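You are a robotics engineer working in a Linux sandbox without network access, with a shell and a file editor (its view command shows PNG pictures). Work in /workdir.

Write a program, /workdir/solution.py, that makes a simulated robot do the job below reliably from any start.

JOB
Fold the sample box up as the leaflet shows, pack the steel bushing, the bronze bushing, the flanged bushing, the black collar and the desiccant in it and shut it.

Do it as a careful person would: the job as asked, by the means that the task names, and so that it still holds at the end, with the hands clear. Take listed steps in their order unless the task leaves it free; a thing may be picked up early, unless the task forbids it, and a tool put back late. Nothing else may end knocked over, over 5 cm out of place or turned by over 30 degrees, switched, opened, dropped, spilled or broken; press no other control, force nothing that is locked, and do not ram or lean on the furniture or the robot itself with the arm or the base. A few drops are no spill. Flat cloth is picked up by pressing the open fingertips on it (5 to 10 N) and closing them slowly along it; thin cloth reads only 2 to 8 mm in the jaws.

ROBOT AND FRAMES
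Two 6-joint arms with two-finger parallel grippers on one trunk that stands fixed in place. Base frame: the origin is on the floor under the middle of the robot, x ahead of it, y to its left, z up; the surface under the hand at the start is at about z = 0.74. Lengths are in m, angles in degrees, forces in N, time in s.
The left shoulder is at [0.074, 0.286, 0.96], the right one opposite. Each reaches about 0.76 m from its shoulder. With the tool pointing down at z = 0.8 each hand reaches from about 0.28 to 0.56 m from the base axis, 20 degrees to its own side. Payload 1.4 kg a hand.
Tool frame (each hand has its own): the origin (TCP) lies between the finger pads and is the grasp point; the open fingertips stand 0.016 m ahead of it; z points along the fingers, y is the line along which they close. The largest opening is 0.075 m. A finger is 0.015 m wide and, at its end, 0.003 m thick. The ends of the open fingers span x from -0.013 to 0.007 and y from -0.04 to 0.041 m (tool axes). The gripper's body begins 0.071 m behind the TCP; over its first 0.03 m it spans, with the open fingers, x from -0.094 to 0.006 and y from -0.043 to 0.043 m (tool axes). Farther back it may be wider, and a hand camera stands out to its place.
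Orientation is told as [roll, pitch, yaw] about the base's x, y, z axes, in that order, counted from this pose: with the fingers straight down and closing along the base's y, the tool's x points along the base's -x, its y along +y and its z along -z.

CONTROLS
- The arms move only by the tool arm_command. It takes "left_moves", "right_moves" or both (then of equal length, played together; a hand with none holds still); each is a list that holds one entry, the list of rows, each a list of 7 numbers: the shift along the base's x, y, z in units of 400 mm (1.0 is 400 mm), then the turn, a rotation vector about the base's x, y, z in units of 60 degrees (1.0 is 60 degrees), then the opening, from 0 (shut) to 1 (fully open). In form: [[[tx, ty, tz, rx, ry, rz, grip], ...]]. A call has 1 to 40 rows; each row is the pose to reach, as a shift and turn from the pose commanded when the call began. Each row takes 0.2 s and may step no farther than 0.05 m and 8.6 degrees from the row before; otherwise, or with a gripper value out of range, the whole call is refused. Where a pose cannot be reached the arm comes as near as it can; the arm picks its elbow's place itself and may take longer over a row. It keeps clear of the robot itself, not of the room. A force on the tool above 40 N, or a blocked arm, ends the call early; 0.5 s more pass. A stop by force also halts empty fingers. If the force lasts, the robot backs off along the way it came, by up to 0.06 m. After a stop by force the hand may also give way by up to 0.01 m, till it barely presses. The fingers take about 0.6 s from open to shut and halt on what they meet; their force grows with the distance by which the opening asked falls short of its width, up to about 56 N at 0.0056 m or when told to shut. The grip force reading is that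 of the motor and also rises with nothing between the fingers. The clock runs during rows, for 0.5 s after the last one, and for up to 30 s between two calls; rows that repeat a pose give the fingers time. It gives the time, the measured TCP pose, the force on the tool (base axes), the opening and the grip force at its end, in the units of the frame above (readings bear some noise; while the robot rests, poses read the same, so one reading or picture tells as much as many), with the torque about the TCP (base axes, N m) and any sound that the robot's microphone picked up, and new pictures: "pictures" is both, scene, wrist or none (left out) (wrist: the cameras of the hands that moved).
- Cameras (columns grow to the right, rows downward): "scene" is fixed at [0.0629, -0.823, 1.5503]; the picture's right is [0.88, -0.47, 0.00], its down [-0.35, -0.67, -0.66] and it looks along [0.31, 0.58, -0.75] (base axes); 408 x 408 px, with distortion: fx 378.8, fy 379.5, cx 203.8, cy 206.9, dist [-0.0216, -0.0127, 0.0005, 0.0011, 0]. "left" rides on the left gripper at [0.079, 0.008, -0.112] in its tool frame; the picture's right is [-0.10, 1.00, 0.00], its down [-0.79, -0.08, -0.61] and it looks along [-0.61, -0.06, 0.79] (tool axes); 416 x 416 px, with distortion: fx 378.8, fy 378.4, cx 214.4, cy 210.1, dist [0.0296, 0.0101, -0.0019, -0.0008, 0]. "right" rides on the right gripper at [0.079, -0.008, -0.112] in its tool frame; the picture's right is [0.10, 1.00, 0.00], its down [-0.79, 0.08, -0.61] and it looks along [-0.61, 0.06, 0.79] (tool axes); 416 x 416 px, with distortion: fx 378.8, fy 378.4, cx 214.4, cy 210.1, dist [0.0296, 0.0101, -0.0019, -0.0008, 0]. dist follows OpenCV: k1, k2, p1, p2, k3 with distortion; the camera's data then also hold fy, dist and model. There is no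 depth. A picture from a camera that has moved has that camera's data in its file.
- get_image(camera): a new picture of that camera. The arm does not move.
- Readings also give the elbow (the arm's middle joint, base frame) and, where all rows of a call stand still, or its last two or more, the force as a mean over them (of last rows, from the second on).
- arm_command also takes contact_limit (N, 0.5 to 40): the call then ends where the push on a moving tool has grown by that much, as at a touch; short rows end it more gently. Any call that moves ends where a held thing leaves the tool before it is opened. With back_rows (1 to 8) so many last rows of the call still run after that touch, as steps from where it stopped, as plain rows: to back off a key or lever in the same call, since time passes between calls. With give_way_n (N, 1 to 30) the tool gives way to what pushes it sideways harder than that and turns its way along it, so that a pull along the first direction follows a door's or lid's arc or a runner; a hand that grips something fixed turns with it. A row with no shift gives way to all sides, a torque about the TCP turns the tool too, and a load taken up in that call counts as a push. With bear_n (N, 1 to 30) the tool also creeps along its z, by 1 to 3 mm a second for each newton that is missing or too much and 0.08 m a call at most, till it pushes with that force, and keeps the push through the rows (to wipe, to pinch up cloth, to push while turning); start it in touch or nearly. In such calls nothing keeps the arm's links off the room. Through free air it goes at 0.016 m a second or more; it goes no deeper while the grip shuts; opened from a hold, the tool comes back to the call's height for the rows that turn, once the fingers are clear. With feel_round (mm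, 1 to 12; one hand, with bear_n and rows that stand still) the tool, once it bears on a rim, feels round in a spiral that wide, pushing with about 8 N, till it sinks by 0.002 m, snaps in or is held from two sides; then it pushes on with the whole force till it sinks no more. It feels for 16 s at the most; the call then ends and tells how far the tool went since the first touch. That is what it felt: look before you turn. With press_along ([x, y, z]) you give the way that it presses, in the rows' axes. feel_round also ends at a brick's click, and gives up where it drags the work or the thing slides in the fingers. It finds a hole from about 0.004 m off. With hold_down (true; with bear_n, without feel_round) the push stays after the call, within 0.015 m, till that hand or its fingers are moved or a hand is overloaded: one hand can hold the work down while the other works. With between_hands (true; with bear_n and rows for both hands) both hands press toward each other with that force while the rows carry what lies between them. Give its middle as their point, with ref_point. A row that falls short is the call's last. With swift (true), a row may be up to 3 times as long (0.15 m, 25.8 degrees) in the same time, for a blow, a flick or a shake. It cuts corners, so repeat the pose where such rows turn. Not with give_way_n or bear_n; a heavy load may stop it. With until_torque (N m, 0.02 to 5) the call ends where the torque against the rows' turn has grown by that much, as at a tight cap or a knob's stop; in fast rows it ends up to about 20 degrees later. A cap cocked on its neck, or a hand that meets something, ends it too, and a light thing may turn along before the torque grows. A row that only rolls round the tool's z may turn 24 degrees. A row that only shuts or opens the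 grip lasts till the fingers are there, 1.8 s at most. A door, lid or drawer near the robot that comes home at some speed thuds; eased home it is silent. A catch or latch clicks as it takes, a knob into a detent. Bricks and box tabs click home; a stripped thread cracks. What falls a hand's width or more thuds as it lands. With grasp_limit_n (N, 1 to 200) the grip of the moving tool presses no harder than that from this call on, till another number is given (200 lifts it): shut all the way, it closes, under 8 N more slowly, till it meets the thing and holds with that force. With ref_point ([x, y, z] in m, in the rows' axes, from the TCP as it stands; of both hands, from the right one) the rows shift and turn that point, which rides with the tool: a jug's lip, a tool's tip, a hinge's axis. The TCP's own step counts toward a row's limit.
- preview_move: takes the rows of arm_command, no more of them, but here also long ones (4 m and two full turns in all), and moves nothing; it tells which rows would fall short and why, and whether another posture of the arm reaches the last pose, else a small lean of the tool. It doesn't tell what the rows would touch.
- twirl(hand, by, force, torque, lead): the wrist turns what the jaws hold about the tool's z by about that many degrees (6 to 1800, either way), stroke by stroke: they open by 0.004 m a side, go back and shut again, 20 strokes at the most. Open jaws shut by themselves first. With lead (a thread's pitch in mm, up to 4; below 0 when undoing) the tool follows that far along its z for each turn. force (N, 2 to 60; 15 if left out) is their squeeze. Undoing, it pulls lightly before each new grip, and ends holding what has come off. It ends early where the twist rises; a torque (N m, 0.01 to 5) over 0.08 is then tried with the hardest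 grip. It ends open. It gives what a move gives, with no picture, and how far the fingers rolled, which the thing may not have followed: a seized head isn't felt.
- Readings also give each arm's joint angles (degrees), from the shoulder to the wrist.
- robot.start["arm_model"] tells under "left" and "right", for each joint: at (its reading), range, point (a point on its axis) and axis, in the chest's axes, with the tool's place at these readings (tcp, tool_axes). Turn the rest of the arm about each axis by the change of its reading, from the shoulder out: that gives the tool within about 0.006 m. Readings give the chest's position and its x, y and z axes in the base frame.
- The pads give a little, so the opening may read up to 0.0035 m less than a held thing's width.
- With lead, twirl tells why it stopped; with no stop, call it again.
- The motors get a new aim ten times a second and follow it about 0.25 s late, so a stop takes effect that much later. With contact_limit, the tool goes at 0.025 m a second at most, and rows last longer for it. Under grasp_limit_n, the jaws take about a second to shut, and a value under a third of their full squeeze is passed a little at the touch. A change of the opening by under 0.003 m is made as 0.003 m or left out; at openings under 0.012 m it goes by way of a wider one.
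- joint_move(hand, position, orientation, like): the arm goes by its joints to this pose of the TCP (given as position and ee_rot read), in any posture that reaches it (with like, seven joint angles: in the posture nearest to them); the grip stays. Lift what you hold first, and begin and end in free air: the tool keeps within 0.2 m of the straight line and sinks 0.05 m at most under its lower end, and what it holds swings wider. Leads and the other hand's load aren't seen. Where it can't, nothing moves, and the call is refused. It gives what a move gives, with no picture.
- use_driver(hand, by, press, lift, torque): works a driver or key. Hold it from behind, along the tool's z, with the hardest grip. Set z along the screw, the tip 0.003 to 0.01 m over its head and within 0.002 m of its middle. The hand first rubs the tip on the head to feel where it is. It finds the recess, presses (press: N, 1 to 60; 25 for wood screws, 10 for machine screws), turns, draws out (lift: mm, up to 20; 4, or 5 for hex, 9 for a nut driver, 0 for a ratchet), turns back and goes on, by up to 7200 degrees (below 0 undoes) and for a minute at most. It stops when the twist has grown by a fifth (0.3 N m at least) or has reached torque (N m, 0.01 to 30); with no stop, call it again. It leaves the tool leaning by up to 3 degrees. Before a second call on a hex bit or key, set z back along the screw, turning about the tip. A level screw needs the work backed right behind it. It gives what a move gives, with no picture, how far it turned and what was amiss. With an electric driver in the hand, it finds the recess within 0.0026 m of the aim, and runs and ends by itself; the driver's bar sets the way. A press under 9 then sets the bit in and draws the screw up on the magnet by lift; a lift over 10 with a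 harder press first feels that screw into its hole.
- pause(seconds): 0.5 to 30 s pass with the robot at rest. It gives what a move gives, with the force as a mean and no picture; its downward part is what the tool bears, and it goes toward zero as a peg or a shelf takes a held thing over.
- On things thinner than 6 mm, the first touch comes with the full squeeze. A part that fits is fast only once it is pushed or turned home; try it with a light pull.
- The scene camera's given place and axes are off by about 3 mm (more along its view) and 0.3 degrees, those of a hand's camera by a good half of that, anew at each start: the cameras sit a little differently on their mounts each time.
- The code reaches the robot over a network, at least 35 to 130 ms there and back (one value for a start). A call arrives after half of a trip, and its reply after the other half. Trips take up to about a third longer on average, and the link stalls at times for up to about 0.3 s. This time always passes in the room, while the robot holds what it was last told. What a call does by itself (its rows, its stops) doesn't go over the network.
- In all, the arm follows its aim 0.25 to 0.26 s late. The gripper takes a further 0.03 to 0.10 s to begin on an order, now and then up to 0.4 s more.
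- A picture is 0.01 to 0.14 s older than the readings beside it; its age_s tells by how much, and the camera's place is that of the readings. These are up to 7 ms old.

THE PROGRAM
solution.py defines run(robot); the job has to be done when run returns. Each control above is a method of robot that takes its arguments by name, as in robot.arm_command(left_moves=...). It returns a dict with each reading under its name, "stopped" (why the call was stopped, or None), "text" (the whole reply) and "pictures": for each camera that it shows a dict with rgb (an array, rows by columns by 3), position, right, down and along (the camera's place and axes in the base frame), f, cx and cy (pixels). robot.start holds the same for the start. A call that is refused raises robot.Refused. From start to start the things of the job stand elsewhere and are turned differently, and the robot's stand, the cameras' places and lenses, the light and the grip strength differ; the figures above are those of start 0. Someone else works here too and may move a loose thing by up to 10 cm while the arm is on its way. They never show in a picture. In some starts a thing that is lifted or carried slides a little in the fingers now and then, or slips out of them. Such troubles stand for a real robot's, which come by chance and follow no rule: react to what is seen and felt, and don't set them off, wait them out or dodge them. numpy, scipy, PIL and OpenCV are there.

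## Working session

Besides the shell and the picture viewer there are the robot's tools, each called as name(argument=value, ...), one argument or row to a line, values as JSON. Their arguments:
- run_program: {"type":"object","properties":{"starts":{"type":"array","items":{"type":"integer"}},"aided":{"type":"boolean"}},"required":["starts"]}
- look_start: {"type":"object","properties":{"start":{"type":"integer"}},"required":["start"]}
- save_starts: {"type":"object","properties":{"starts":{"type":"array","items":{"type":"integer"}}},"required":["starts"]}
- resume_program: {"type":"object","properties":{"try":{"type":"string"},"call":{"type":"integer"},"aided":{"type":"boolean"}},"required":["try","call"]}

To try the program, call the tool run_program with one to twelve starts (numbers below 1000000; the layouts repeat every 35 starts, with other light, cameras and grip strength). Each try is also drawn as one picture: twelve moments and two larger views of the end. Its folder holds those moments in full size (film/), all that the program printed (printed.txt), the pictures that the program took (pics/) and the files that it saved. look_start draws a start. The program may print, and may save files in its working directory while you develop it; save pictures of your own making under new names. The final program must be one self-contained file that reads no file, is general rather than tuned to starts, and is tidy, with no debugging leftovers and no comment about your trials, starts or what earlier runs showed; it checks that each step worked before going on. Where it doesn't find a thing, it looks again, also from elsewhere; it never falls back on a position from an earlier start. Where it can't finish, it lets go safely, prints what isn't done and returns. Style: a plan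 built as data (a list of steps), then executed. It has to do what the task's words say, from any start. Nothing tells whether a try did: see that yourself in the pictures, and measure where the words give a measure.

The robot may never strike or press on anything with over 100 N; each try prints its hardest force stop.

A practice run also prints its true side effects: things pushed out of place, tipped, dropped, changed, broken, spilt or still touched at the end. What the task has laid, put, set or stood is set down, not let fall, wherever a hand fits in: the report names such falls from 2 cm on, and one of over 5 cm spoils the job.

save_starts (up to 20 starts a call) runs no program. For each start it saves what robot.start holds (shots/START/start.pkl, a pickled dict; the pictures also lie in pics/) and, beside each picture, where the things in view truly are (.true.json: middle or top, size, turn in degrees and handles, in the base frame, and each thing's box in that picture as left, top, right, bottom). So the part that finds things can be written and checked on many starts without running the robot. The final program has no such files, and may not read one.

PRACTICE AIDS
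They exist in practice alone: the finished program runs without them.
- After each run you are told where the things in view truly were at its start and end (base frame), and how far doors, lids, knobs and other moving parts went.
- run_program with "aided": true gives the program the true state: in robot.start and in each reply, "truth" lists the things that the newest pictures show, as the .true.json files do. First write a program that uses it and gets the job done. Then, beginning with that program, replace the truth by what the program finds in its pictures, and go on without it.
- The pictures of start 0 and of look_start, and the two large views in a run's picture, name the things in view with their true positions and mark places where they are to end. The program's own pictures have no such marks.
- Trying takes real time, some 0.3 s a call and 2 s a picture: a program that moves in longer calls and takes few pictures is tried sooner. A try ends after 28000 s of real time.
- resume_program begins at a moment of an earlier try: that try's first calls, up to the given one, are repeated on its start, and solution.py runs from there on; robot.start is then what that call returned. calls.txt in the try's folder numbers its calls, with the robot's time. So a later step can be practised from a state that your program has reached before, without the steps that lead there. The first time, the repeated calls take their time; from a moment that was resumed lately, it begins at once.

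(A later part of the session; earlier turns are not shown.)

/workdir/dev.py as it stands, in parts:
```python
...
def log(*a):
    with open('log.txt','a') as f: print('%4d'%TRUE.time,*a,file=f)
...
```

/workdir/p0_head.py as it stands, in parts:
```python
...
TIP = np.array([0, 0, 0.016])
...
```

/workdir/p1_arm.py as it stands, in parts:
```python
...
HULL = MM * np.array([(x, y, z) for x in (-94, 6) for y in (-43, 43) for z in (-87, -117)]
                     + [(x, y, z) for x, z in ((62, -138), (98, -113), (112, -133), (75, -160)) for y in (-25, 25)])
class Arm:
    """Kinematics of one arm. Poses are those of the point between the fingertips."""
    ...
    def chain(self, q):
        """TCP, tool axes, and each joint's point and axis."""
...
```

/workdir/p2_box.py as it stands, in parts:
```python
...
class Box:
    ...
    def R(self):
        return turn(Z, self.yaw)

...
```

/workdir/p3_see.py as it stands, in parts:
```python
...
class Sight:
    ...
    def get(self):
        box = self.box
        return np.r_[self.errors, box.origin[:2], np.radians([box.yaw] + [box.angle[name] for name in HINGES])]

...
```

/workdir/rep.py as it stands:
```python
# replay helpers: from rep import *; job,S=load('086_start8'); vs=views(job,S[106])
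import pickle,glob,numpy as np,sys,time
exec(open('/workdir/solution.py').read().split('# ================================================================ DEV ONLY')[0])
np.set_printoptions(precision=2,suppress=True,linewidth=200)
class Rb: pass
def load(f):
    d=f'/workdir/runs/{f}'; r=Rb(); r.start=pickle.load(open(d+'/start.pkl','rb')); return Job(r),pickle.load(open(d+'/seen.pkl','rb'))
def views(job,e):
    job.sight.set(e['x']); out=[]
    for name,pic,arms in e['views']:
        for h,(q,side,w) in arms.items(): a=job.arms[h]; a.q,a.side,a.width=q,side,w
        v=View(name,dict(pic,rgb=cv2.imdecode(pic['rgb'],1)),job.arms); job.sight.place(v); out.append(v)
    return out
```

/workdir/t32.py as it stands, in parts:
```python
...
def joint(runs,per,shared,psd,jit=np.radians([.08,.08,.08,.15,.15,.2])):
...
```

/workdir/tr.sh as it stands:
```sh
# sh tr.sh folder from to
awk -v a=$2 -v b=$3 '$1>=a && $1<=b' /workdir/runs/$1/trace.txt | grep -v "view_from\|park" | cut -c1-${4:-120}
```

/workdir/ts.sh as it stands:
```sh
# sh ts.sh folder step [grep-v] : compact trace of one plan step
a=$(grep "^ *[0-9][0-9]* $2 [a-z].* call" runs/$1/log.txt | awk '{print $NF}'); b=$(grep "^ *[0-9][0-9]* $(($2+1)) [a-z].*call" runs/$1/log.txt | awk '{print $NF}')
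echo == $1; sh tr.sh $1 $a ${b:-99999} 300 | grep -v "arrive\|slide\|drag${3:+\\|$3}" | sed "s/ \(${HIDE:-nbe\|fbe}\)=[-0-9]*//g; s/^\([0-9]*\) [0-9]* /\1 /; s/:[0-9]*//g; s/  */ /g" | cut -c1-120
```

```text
truly, at the start (base frame, m): sample box middle [0.512, -0.194, 0.741], turned -166.0 degrees; steel bushing middle [0.413, 0.177, 0.75], turned -48.0 degrees; sample box inside top [0.512, -0.196, 0.743], turned -166.0 degrees; bronze bushing middle [0.375, 0.106, 0.75], turned -72.0 degrees; flanged bushing middle [0.493, 0.368, 0.75], turned -14.0 degrees; black collar middle [0.538, 0.107, 0.748], turned 38.0 degrees; desiccant middle [0.461, 0.088, 0.75], turned 81.0 degrees; sample box right front ear middle [0.37, -0.118, 0.741], turned to -0.0 degrees (shut 90.0, open 0.0); sample box inner wall middle [0.474, -0.04, 0.741], turned to 0.0 degrees (shut 90.0, open 0.0); sample box right side middle [0.395, -0.223, 0.741], turned to 0.0 degrees (shut 90.0, open 0.0); sample box wall top middle [0.48, -0.066, 0.741], turned to -0.0 degrees (shut 90.0, open 0.0); sample box front wall middle [0.487, -0.092, 0.741], turned to -0.0 degrees (shut 90.0, open 0.0); sample box right back ear middle [0.42, -0.324, 0.741], turned to 0.0 degrees (shut 90.0, open 0.0); sample box left front ear middle [0.603, -0.061, 0.741], turned to -0.0 degrees (shut 90.0, open 0.0); sample box back wall middle [0.537, -0.296, 0.741], turned to -0.0 degrees (shut 90.0, open 0.0)
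truly, at the end (base frame, m): sample box middle [0.408, -0.231, 0.741], turned 180.0 degrees; steel bushing middle [0.411, -0.207, 0.753], turned -120.0 degrees; sample box inside top [0.408, -0.232, 0.743], turned 180.0 degrees; bronze bushing middle [0.458, -0.204, 0.753], turned 145.0 degrees; flanged bushing middle [0.428, -0.262, 0.753], turned -127.0 degrees; black collar middle [0.372, -0.26, 0.751], turned -83.0 degrees; sample box right back ear middle [0.337, -0.309, 0.765], turned to 89.5 degrees (shut 90.0, open 0.0); sample box back wall middle [0.407, -0.313, 0.765], turned to 89.1 degrees (shut 90.0, open 0.0); sample box right lid wing middle [0.315, -0.234, 0.767], turned to 87.7 degrees (shut 90.0, open 0.0); sample box right side middle [0.311, -0.23, 0.765], turned to 89.5 degrees (shut 90.0, open 0.0); sample box lid middle [0.408, -0.236, 0.785], turned to 93.4 degrees (shut 90.0, open 0.0); sample box wall top middle [0.408, -0.152, 0.789], turned to 90.5 degrees (shut 90.0, open 0.0); sample box left side middle [0.504, -0.231, 0.765], turned to 89.5 degrees (shut 90.0, open 0.0); sample box inner wall middle [0.408, -0.156, 0.765], turned to 88.6 degrees (shut 90.0, open 0.0); sample box front wall middle [0.408, -0.149, 0.765], turned to 89.4 degrees (shut 90.0, open 0.0)
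truly, parts that move: sample box right front ear turns from 90 (shut) to 0 (open) degrees: -0 at the start, -14.3 to 139.9 on the way, 89.6 at the end; sample box inner wall turns from 90 (shut) to 0 (open) degrees: 0 at the start, -1.1 to 109.8 on the way, 88.6 at the end; sample box right side turns from 90 (shut) to 0 (open) degrees: 0 at the start, 0 to 141.4 on the way, 89.5 at the end; sample box wall top turns from 90 (shut) to 0 (open) degrees: -0 at the start, -0 to 96.4 on the way, 90.5 at the end; sample box front wall turns from 90 (shut) to 0 (open) degrees: -0 at the start, -1.1 to 90.5 on the way, 89.4 at the end; sample box right back ear turns from 90 (shut) to 0 (open) degrees: 0 at the start, -14.3 to 138.9 on the way, 89.5 at the end; sample box left front ear turns from 90 (shut) to 0 (open) degrees: -0 at the start, -22.7 to 139 on the way, 89.6 at the end; sample box back wall turns from 90 (shut) to 0 (open) degrees: -0 at the start, -0.4 to 89.7 on the way, 89.1 at the end
t2711 cpu70 |408 -231 -0.3 0| fr=89 top=90 in=89 bk=89 lid=93 fl=87 ns=90 nfe=90 nbe=90 nw=88 fs=90 ffe=90 fbe=90 fw=88

start 39: the program ran to its end; ended at 613 s after 247 calls; force stops 0; side effects: none; picture: runs/114_start39/film.png
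truly, at the start (base frame, m): sample box middle [0.405, -0.231, 0.741], turned -151.0 degrees; steel bushing middle [0.456, 0.292, 0.75], turned 147.0 degrees; sample box inside top [0.406, -0.232, 0.743], turned -151.0 degrees; bronze bushing middle [0.408, 0.17, 0.75], turned 95.0 degrees; flanged bushing middle [0.617, -0.09, 0.75], turned -158.0 degrees; black collar middle [0.461, 0.009, 0.748], turned -116.0 degrees; desiccant middle [0.686, 0.061, 0.75], turned 168.0 degrees; sample box right front ear middle [0.248, -0.194, 0.741], turned to -0.0 degrees (shut 90.0, open 0.0); sample box front wall middle [0.354, -0.138, 0.741], turned to -0.0 degrees (shut 90.0, open 0.0); sample box wall top middle [0.341, -0.115, 0.741], turned to -0.0 degrees (shut 90.0, open 0.0); sample box inner wall middle [0.329, -0.092, 0.741], turned to 0.0 degrees (shut 90.0, open 0.0); sample box right side middle [0.3, -0.288, 0.741], turned to 0.0 degrees (shut 90.0, open 0.0); sample box left front ear middle [0.458, -0.079, 0.741], turned to -0.0 degrees (shut 90.0, open 0.0); sample box right back ear middle [0.35, -0.38, 0.741], turned to 0.0 degrees (shut 90.0, open 0.0); sample box left side middle [0.51, -0.173, 0.741], turned to 0.0 degrees (shut 90.0, open 0.0); sample box back wall middle [0.456, -0.323, 0.741], turned to -0.0 degrees (shut 90.0, open 0.0)
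truly, at the end (base frame, m): sample box middle [0.379, -0.29, 0.741], turned -179.0 degrees; steel bushing middle [0.456, 0.292, 0.75], turned 147.0 degrees; sample box inside top [0.379, -0.292, 0.743], turned -179.0 degrees; bronze bushing middle [0.408, 0.17, 0.75], turned 95.0 degrees; flanged bushing middle [0.617, -0.09, 0.75], turned -158.0 degrees; black collar middle [0.461, 0.009, 0.748], turned -116.0 degrees; desiccant middle [0.686, 0.061, 0.75], turned 168.0 degrees; sample box right back ear middle [0.261, -0.398, 0.742], turned to 0.3 degrees (shut 90.0, open 0.0); sample box back wall middle [0.381, -0.396, 0.742], turned to 0.0 degrees (shut 90.0, open 0.0); sample box right lid wing middle [0.273, -0.501, 0.742], turned to 0.2 degrees (shut 90.0, open 0.0); sample box lid middle [0.383, -0.496, 0.742], turned to -0.0 degrees (shut 90.0, open 0.0); sample box right side middle [0.259, -0.293, 0.742], turned to 0.3 degrees (shut 90.0, open 0.0); sample box left back ear middle [0.483, -0.392, 0.765], turned to -9.4 degrees (shut 90.0, open 0.0); sample box lid flap middle [0.385, -0.591, 0.741], turned to 0.0 degrees (shut 90.0, open 0.0); sample box left side middle [0.477, -0.288, 0.765], turned to 86.5 degrees (shut 90.0, open 0.0); sample box left lid wing middle [0.493, -0.496, 0.742], turned to 0.2 degrees (shut 90.0, open 0.0)
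truly, parts that move: sample box right front ear turns from 90 (shut) to 0 (open) degrees: -0 at the start, -0 to 0.1 on the way, 0 at the end; sample box front wall turns from 90 (shut) to 0 (open) degrees: -0 at the start, -0 to 0.8 on the way, 0.3 at the end; sample box wall top turns from 90 (shut) to 0 (open) degrees: -0 at the start, -0.1 to -0 on the way, -0 at the end; sample box inner wall turns from 90 (shut) to 0 (open) degrees: 0 at the start, -0.1 to 0 on the way, -0.1 at the end; sample box right side turns from 90 (shut) to 0 (open) degrees: 0 at the start, 0 to 0.3 on the way, 0.3 at the end; sample box left front ear turns from 90 (shut) to 0 (open) degrees: -0 at the start, -21 to -0 on the way, -9.1 at the end; sample box right back ear turns from 90 (shut) to 0 (open) degrees: 0 at the start, 0 to 0.3 on the way, 0.3 at the end; sample box left side turns from 90 (shut) to 0 (open) degrees: 0 at the start, 0 to 145.2 on the way, 86.5 at the end
7: row 2 (row 2: the arm would meet the robot's body; short by 0.005 m and 1.0 degrees)
7: row 2 (row 2: the arm would meet the robot's body; short by 0.007 m and 2.0 degrees)
7: row 2 (row 2: the arm would meet the robot's body; short by 0.007 m and 1.0 degrees)
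FAILED 7 fold up the near side
t613 cpu30 |379 -290 1.1 0| fs=86 ffe=-9 fbe=-9

start 40: the program ran to its end; ended at 2726 s after 1028 calls; force stops 1, the hardest at 40 N; side effects: none; picture: runs/114_start40/film.png
truly, at the start (base frame, m): sample box middle [0.459, -0.147, 0.741], turned 161.0 degrees; steel bushing middle [0.447, 0.103, 0.75], turned -140.0 degrees; sample box inside top [0.459, -0.149, 0.743], turned 161.0 degrees; bronze bushing middle [0.622, 0.043, 0.75], turned -58.0 degrees; flanged bushing middle [0.566, 0.134, 0.75], turned 160.0 degrees; black collar middle [0.493, 0.211, 0.748], turned 79.0 degrees; desiccant middle [0.53, 0.047, 0.75], turned 57.0 degrees; sample box right front ear middle [0.381, -0.006, 0.741], turned to -0.0 degrees (shut 90.0, open 0.0); sample box right back ear middle [0.312, -0.206, 0.741], turned to 0.0 degrees (shut 90.0, open 0.0); sample box right side middle [0.346, -0.107, 0.741], turned to 0.0 degrees (shut 90.0, open 0.0); sample box inner wall middle [0.512, 0.003, 0.741], turned to -0.0 degrees (shut 90.0, open 0.0); sample box right lid wing middle [0.287, -0.307, 0.741], turned to 0.0 degrees (shut 90.0, open 0.0); sample box back wall middle [0.425, -0.246, 0.741], turned to -0.0 degrees (shut 90.0, open 0.0); sample box wall top middle [0.503, -0.022, 0.741], turned to -0.0 degrees (shut 90.0, open 0.0); sample box front wall middle [0.494, -0.048, 0.741], turned to -0.0 degrees (shut 90.0, open 0.0); sample box lid middle [0.392, -0.341, 0.741], turned to -0.0 degrees (shut 90.0, open 0.0)
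truly, at the end (base frame, m): sample box middle [0.417, -0.228, 0.741], turned 176.0 degrees; steel bushing middle [0.414, -0.203, 0.753], turned -175.0 degrees; bronze bushing middle [0.47, -0.207, 0.753], turned -128.0 degrees; flanged bushing middle [0.441, -0.261, 0.753], turned 71.0 degrees; desiccant middle [0.368, -0.199, 0.753], turned -9.0 degrees; sample box right back ear middle [0.342, -0.302, 0.765], turned to 89.5 degrees (shut 90.0, open 0.0); sample box back wall middle [0.412, -0.31, 0.765], turned to 88.5 degrees (shut 90.0, open 0.0); sample box right lid wing middle [0.324, -0.226, 0.767], turned to 87.7 degrees (shut 90.0, open 0.0); sample box right side middle [0.32, -0.222, 0.765], turned to 89.6 degrees (shut 90.0, open 0.0); sample box lid middle [0.417, -0.234, 0.785], turned to 94.0 degrees (shut 90.0, open 0.0); sample box left back ear middle [0.482, -0.311, 0.765], turned to 89.5 degrees (shut 90.0, open 0.0); sample box left lid wing middle [0.509, -0.238, 0.767], turned to 87.7 degrees (shut 90.0, open 0.0); sample box wall top middle [0.422, -0.15, 0.788], turned to 92.6 degrees (shut 90.0, open 0.0); sample box left side middle [0.513, -0.234, 0.765], turned to 89.6 degrees (shut 90.0, open 0.0); sample box inner wall middle [0.422, -0.154, 0.765], turned to 86.6 degrees (shut 90.0, open 0.0); sample box front wall middle [0.422, -0.146, 0.765], turned to 89.4 degrees (shut 90.0, open 0.0)
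truly, parts that move: sample box right front ear turns from 90 (shut) to 0 (open) degrees: -0 at the start, -26.8 to 139.7 on the way, 89.6 at the end; sample box right back ear turns from 90 (shut) to 0 (open) degrees: 0 at the start, -26.8 to 137.8 on the way, 89.5 at the end; sample box right side turns from 90 (shut) to 0 (open) degrees: 0 at the start, 0 to 145.7 on the way, 89.6 at the end; sample box inner wall turns from 90 (shut) to 0 (open) degrees: -0 at the start, -1.1 to 109.2 on the way, 86.6 at the end; sample box right lid wing turns from 90 (shut) to 0 (open) degrees: 0 at the start, 0 to 145.2 on the way, 87.7 at the end; sample box back wall turns from 90 (shut) to 0 (open) degrees: -0 at the start, -0.8 to 88.5 on the way, 88.5 at the end; sample box wall top turns from 90 (shut) to 0 (open) degrees: -0 at the start, -0.1 to 111.6 on the way, 92.6 at the end; sample box front wall turns from 90 (shut) to 0 (open) degrees: -0 at the start, -0.3 to 90.6 on the way, 89.4 at the end
t2725 cpu77 |417 -228 -3.5 0| fr=89 top=93 in=87 bk=88 lid=94 fl=86 ns=90 nfe=90 nbe=90 nw=88 fs=90 ffe=90 fbe=90 fw=88

start 45: the program ran to its end; ended at 2614 s after 1034 calls; force stops 2, the hardest at 40 N; side effects: none; picture: runs/114_start45/film.png
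truly, at the start (base frame, m): sample box middle [0.488, -0.067, 0.741], turned -163.0 degrees; steel bushing middle [0.51, 0.173, 0.75], turned 102.0 degrees; sample box inside top [0.488, -0.069, 0.743], turned -163.0 degrees; bronze bushing middle [0.372, 0.334, 0.75], turned 25.0 degrees; flanged bushing middle [0.64, 0.224, 0.75], turned 106.0 degrees; black collar middle [0.544, 0.325, 0.748], turned -101.0 degrees; desiccant middle [0.642, 0.154, 0.75], turned 110.0 degrees; sample box right side middle [0.373, -0.102, 0.741], turned to 0.0 degrees (shut 90.0, open 0.0); sample box right front ear middle [0.342, 0.001, 0.741], turned to -0.0 degrees (shut 90.0, open 0.0); sample box right back ear middle [0.403, -0.202, 0.741], turned to 0.0 degrees (shut 90.0, open 0.0); sample box front wall middle [0.458, 0.034, 0.741], turned to -0.0 degrees (shut 90.0, open 0.0); sample box wall top middle [0.45, 0.059, 0.741], turned to -0.0 degrees (shut 90.0, open 0.0); sample box inner wall middle [0.443, 0.085, 0.741], turned to 0.0 degrees (shut 90.0, open 0.0); sample box back wall middle [0.518, -0.168, 0.741], turned to -0.0 degrees (shut 90.0, open 0.0); sample box right lid wing middle [0.442, -0.298, 0.741], turned to 0.0 degrees (shut 90.0, open 0.0); sample box left side middle [0.603, -0.033, 0.741], turned to 0.0 degrees (shut 90.0, open 0.0)
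truly, at the end (base frame, m): sample box middle [0.382, -0.223, 0.741], turned 178.0 degrees; black collar middle [0.347, -0.252, 0.751], turned 130.0 degrees; desiccant middle [0.331, -0.194, 0.753], turned 32.0 degrees; sample box right back ear middle [0.309, -0.298, 0.765], turned to 90.2 degrees (shut 90.0, open 0.0); sample box back wall middle [0.379, -0.305, 0.765], turned to 88.6 degrees (shut 90.0, open 0.0); sample box left back ear middle [0.449, -0.303, 0.765], turned to 90.1 degrees (shut 90.0, open 0.0); sample box lid middle [0.382, -0.229, 0.785], turned to 93.8 degrees (shut 90.0, open 0.0); sample box right lid wing middle [0.289, -0.223, 0.767], turned to 87.7 degrees (shut 90.0, open 0.0); sample box right side middle [0.286, -0.219, 0.765], turned to 89.6 degrees (shut 90.0, open 0.0); sample box left lid wing middle [0.475, -0.23, 0.767], turned to 87.7 degrees (shut 90.0, open 0.0); sample box left side middle [0.479, -0.226, 0.765], turned to 89.6 degrees (shut 90.0, open 0.0); sample box wall top middle [0.385, -0.144, 0.789], turned to 87.6 degrees (shut 90.0, open 0.0); sample box lid flap middle [0.385, -0.152, 0.763], turned to 86.1 degrees (shut 90.0, open 0.0); sample box front wall middle [0.385, -0.141, 0.765], turned to 89.4 degrees (shut 90.0, open 0.0)
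truly, parts that move: sample box right side turns from 90 (shut) to 0 (open) degrees: 0 at the start, 0 to 142.4 on the way, 89.6 at the end; sample box right front ear turns from 90 (shut) to 0 (open) degrees: -0 at the start, -17.8 to 140.2 on the way, 89.6 at the end; sample box right back ear turns from 90 (shut) to 0 (open) degrees: 0 at the start, -17.8 to 139.3 on the way, 90.2 at the end; sample box front wall turns from 90 (shut) to 0 (open) degrees: -0 at the start, -0.8 to 90.6 on the way, 89.4 at the end; sample box wall top turns from 90 (shut) to 0 (open) degrees: -0 at the start, -0.1 to 89.7 on the way, 87.6 at the end; sample box inner wall turns from 90 (shut) to 0 (open) degrees: 0 at the start, -1.2 to 122.1 on the way, 91.5 at the end; sample box back wall turns from 90 (shut) to 0 (open) degrees: -0 at the start, -0.6 to 90 on the way, 88.6 at the end; sample box right lid wing turns from 90 (shut) to 0 (open) degrees: 0 at the start, 0 to 144.1 on the way, 87.7 at the end
t2613 cpu68 |382 -223 -2.1 0| fr=89 top=88 in=92 bk=89 lid=94 fl=86 ns=90 nfe=90 nbe=90 nw=88 fs=90 ffe=90 fbe=90 fw=88

start 46: the program ran to its end; ended at 2587 s after 987 calls; force stops 1, the hardest at 40 N; side effects: none; picture: runs/114_start46/film.png
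truly, at the start (base frame, m): sample box middle [0.531, -0.161, 0.741], turned 155.0 degrees; steel bushing middle [0.471, 0.097, 0.75], turned -82.0 degrees; sample box inside top [0.53, -0.163, 0.743], turned 155.0 degrees; bronze bushing middle [0.39, 0.153, 0.75], turned 129.0 degrees; flanged bushing middle [0.341, 0.305, 0.75], turned -50.0 degrees; black collar middle [0.58, 0.148, 0.748], turned -77.0 degrees; desiccant middle [0.545, 0.313, 0.75], turned -36.0 degrees; sample box right side middle [0.421, -0.111, 0.741], turned to 0.0 degrees (shut 90.0, open 0.0); sample box right back ear middle [0.378, -0.206, 0.741], turned to 0.0 degrees (shut 90.0, open 0.0); sample box right front ear middle [0.467, -0.013, 0.741], turned to -0.0 degrees (shut 90.0, open 0.0); sample box right lid wing middle [0.343, -0.304, 0.741], turned to 0.0 degrees (shut 90.0, open 0.0); sample box back wall middle [0.487, -0.257, 0.741], turned to -0.0 degrees (shut 90.0, open 0.0); sample box front wall middle [0.575, -0.065, 0.741], turned to -0.0 degrees (shut 90.0, open 0.0); sample box wall top middle [0.586, -0.041, 0.741], turned to -0.0 degrees (shut 90.0, open 0.0); sample box inner wall middle [0.597, -0.017, 0.741], turned to 0.0 degrees (shut 90.0, open 0.0); sample box lid middle [0.445, -0.347, 0.741], turned to 0.0 degrees (shut 90.0, open 0.0)
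truly, at the end (base frame, m): sample box middle [0.396, -0.225, 0.741], turned 180.0 degrees; steel bushing middle [0.392, -0.199, 0.753], turned -146.0 degrees; bronze bushing middle [0.447, -0.203, 0.753], turned 63.0 degrees; flanged bushing middle [0.422, -0.254, 0.753], turned -157.0 degrees; desiccant middle [0.346, -0.196, 0.753], turned -178.0 degrees; sample box right back ear middle [0.326, -0.303, 0.765], turned to 89.9 degrees (shut 90.0, open 0.0); sample box back wall middle [0.396, -0.307, 0.765], turned to 88.7 degrees (shut 90.0, open 0.0); sample box right lid wing middle [0.304, -0.228, 0.767], turned to 87.7 degrees (shut 90.0, open 0.0); sample box right side middle [0.3, -0.225, 0.765], turned to 89.6 degrees (shut 90.0, open 0.0); sample box lid middle [0.396, -0.231, 0.785], turned to 93.8 degrees (shut 90.0, open 0.0); sample box left side middle [0.493, -0.226, 0.765], turned to 89.6 degrees (shut 90.0, open 0.0); sample box wall top middle [0.397, -0.147, 0.789], turned to 88.5 degrees (shut 90.0, open 0.0); sample box inner wall middle [0.397, -0.15, 0.766], turned to 90.7 degrees (shut 90.0, open 0.0); sample box front wall middle [0.397, -0.143, 0.765], turned to 89.4 degrees (shut 90.0, open 0.0)
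truly, parts that move: sample box right side turns from 90 (shut) to 0 (open) degrees: 0 at the start, 0 to 144.8 on the way, 89.6 at the end; sample box right back ear turns from 90 (shut) to 0 (open) degrees: 0 at the start, -24.5 to 139.3 on the way, 89.9 at the end; sample box right front ear turns from 90 (shut) to 0 (open) degrees: -0 at the start, -24.5 to 139.9 on the way, 89.6 at the end; sample box right lid wing turns from 90 (shut) to 0 (open) degrees: 0 at the start, 0 to 141.1 on the way, 87.7 at the end; sample box back wall turns from 90 (shut) to 0 (open) degrees: -0 at the start, -0.6 to 90 on the way, 88.7 at the end; sample box front wall turns from 90 (shut) to 0 (open) degrees: -0 at the start, -1.1 to 90.6 on the way, 89.4 at the end; sample box wall top turns from 90 (shut) to 0 (open) degrees: -0 at the start, -0 to 90.3 on the way, 88.5 at the end; sample box inner wall turns from 90 (shut) to 0 (open) degrees: 0 at the start, -1 to 122.6 on the way, 90.7 at the end
t2587 cpu68 |396 -225 -0.3 0| fr=89 top=88 in=91 bk=89 lid=94 fl=86 ns=90 nfe=90 nbe=90 nw=88 fs=90 ffe=90 fbe=90 fw=88

start 47: the program ran to its end; ended at 2772 s after 1066 calls; force stops 0; side effects: none; picture: runs/114_start47/film.png
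truly, at the start (base frame, m): sample box middle [0.437, -0.013, 0.741], turned -173.0 degrees; steel bushing middle [0.454, 0.34, 0.75], turned 82.0 degrees; sample box inside top [0.437, -0.015, 0.743], turned -173.0 degrees; bronze bushing middle [0.31, 0.275, 0.75], turned -114.0 degrees; flanged bushing middle [0.342, 0.196, 0.75], turned -112.0 degrees; black collar middle [0.442, 0.202, 0.748], turned -111.0 degrees; desiccant middle [0.541, 0.214, 0.75], turned 11.0 degrees; sample box right side middle [0.318, -0.028, 0.741], turned to 0.0 degrees (shut 90.0, open 0.0); sample box right back ear middle [0.331, -0.132, 0.741], turned to 0.0 degrees (shut 90.0, open 0.0); sample box right front ear middle [0.305, 0.079, 0.741], turned to -0.0 degrees (shut 90.0, open 0.0); sample box inner wall middle [0.417, 0.144, 0.741], turned to 0.0 degrees (shut 90.0, open 0.0); sample box wall top middle [0.421, 0.118, 0.741], turned to -0.0 degrees (shut 90.0, open 0.0); sample box front wall middle [0.424, 0.091, 0.741], turned to -0.0 degrees (shut 90.0, open 0.0); sample box back wall middle [0.45, -0.118, 0.741], turned to -0.0 degrees (shut 90.0, open 0.0); sample box right lid wing middle [0.353, -0.233, 0.741], turned to 0.0 degrees (shut 90.0, open 0.0); sample box lid middle [0.462, -0.217, 0.741], turned to 0.0 degrees (shut 90.0, open 0.0)
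truly, at the end (base frame, m): sample box middle [0.41, -0.233, 0.741], turned 180.0 degrees; steel bushing middle [0.412, -0.208, 0.753], turned -14.0 degrees; flanged bushing middle [0.43, -0.263, 0.753], turned 158.0 degrees; desiccant middle [0.358, -0.205, 0.753], turned -100.0 degrees; sample box right back ear middle [0.339, -0.311, 0.765], turned to 90.1 degrees (shut 90.0, open 0.0); sample box back wall middle [0.409, -0.315, 0.765], turned to 88.9 degrees (shut 90.0, open 0.0); sample box right lid wing middle [0.317, -0.236, 0.767], turned to 87.7 degrees (shut 90.0, open 0.0); sample box right side middle [0.313, -0.232, 0.765], turned to 89.6 degrees (shut 90.0, open 0.0); sample box lid middle [0.41, -0.239, 0.785], turned to 93.6 degrees (shut 90.0, open 0.0); sample box wall top middle [0.41, -0.154, 0.789], turned to 86.2 degrees (shut 90.0, open 0.0); sample box left side middle [0.506, -0.234, 0.765], turned to 89.6 degrees (shut 90.0, open 0.0); sample box inner wall middle [0.41, -0.158, 0.766], turned to 92.9 degrees (shut 90.0, open 0.0); sample box front wall middle [0.41, -0.151, 0.765], turned to 89.4 degrees (shut 90.0, open 0.0)
truly, parts that move: sample box right side turns from 90 (shut) to 0 (open) degrees: 0 at the start, 0 to 143.8 on the way, 89.6 at the end; sample box right back ear turns from 90 (shut) to 0 (open) degrees: 0 at the start, -21.6 to 138.6 on the way, 90.1 at the end; sample box right front ear turns from 90 (shut) to 0 (open) degrees: -0 at the start, -21.6 to 139 on the way, 89.6 at the end; sample box inner wall turns from 90 (shut) to 0 (open) degrees: 0 at the start, -1.2 to 122.7 on the way, 92.9 at the end; sample box wall top turns from 90 (shut) to 0 (open) degrees: -0 at the start, -0.1 to 89.4 on the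 way, 86.2 at the end; sample box front wall turns from 90 (shut) to 0 (open) degrees: -0 at the start, -0.4 to 90.6 on the way, 89.4 at the end; sample box back wall turns from 90 (shut) to 0 (open) degrees: -0 at the start, -0.6 to 90.5 on the way, 88.9 at the end; sample box right lid wing turns from 90 (shut) to 0 (open) degrees: 0 at the start, 0 to 143.6 on the way, 87.7 at the end
t2771 cpu69 |410 -233 -0.5 0| fr=89 top=86 in=93 bk=89 lid=94 fl=86 ns=90 nfe=90 nbe=90 nw=88 fs=90 ffe=90 fbe=90 fw=88

start 53: the program ran to its end; ended at 2707 s after 1031 calls; force stops 0; side effects: none; picture: runs/114_start53/film.png
truly, at the start (base frame, m): sample box middle [0.44, -0.05, 0.741], turned 172.0 degrees; steel bushing middle [0.452, 0.182, 0.75], turned -140.0 degrees; sample box inside top [0.439, -0.052, 0.743], turned 172.0 degrees; bronze bushing middle [0.378, 0.263, 0.75], turned -98.0 degrees; flanged bushing middle [0.555, 0.176, 0.75], turned 108.0 degrees; black collar middle [0.534, 0.37, 0.748], turned 83.0 degrees; desiccant middle [0.618, 0.286, 0.75], turned -32.0 degrees; sample box right side middle [0.321, -0.034, 0.741], turned to 0.0 degrees (shut 90.0, open 0.0); sample box right front ear middle [0.336, 0.073, 0.741], turned to -0.0 degrees (shut 90.0, open 0.0); sample box right back ear middle [0.306, -0.137, 0.741], turned to 0.0 degrees (shut 90.0, open 0.0); sample box inner wall middle [0.461, 0.107, 0.741], turned to 0.0 degrees (shut 90.0, open 0.0); sample box front wall middle [0.454, 0.054, 0.741], turned to -0.0 degrees (shut 90.0, open 0.0); sample box back wall middle [0.425, -0.154, 0.741], turned to -0.0 degrees (shut 90.0, open 0.0); sample box wall top middle [0.458, 0.081, 0.741], turned to -0.0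 degrees (shut 90.0, open 0.0); sample box right lid wing middle [0.302, -0.241, 0.741], turned to 0.0 degrees (shut 90.0, open 0.0); sample box lid middle [0.411, -0.253, 0.741], turned to 0.0 degrees (shut 90.0, open 0.0)
truly, at the end (base frame, m): sample box middle [0.396, -0.225, 0.741], turned 179.0 degrees; steel bushing middle [0.396, -0.198, 0.753], turned 145.0 degrees; bronze bushing middle [0.451, -0.2, 0.753], turned 175.0 degrees; flanged bushing middle [0.419, -0.255, 0.753], turned -44.0 degrees; black collar middle [0.363, -0.251, 0.751], turned -18.0 degrees; desiccant middle [0.341, -0.198, 0.753], turned -138.0 degrees; sample box right back ear middle [0.324, -0.302, 0.765], turned to 89.5 degrees (shut 90.0, open 0.0); sample box back wall middle [0.394, -0.307, 0.765], turned to 89.0 degrees (shut 90.0, open 0.0); sample box right lid wing middle [0.304, -0.226, 0.767], turned to 87.8 degrees (shut 90.0, open 0.0); sample box lid middle [0.396, -0.231, 0.785], turned to 93.5 degrees (shut 90.0, open 0.0); sample box right side middle [0.3, -0.223, 0.765], turned to 89.8 degrees (shut 90.0, open 0.0); sample box left back ear middle [0.464, -0.305, 0.765], turned to 89.5 degrees (shut 90.0, open 0.0); sample box left lid wing middle [0.489, -0.231, 0.767], turned to 87.8 degrees (shut 90.0, open 0.0); sample box left side middle [0.493, -0.227, 0.765], turned to 89.8 degrees (shut 90.0, open 0.0); sample box wall top middle [0.398, -0.146, 0.788], turned to 94.9 degrees (shut 90.0, open 0.0); sample box inner wall middle [0.398, -0.15, 0.765], turned to 84.2 degrees (shut 90.0, open 0.0)
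truly, parts that move: sample box right side turns from 90 (shut) to 0 (open) degrees: 0 at the start, 0 to 143.3 on the way, 89.8 at the end; sample box right front ear turns from 90 (shut) to 0 (open) degrees: -0 at the start, -8.2 to 137.8 on the way, 89.6 at the end; sample box right back ear turns from 90 (shut) to 0 (open) degrees: 0 at the start, -20.3 to 136.2 on the way, 89.5 at the end; sample box inner wall turns from 90 (shut) to 0 (open) degrees: 0 at the start, -0.7 to 109.1 on the way, 84.2 at the end; sample box front wall turns from 90 (shut) to 0 (open) degrees: -0 at the start, -0.2 to 90.6 on the way, 89.4 at the end; sample box back wall turns from 90 (shut) to 0 (open) degrees: -0 at the start, -1 to 90.5 on the way, 89 at the end; sample box wall top turns from 90 (shut) to 0 (open) degrees: -0 at the start, -0 to 127.7 on the way, 94.9 at the end; sample box right lid wing turns from 90 (shut) to 0 (open) degrees: 0 at the start, 0 to 148.3 on the way, 87.8 at the end
t2707 cpu70 |396 -225 -1.3 0| fr=89 top=95 in=84 bk=89 lid=94 fl=86 ns=90 nfe=90 nbe=90 nw=88 fs=90 ffe=90 fbe=90 fw=88
```

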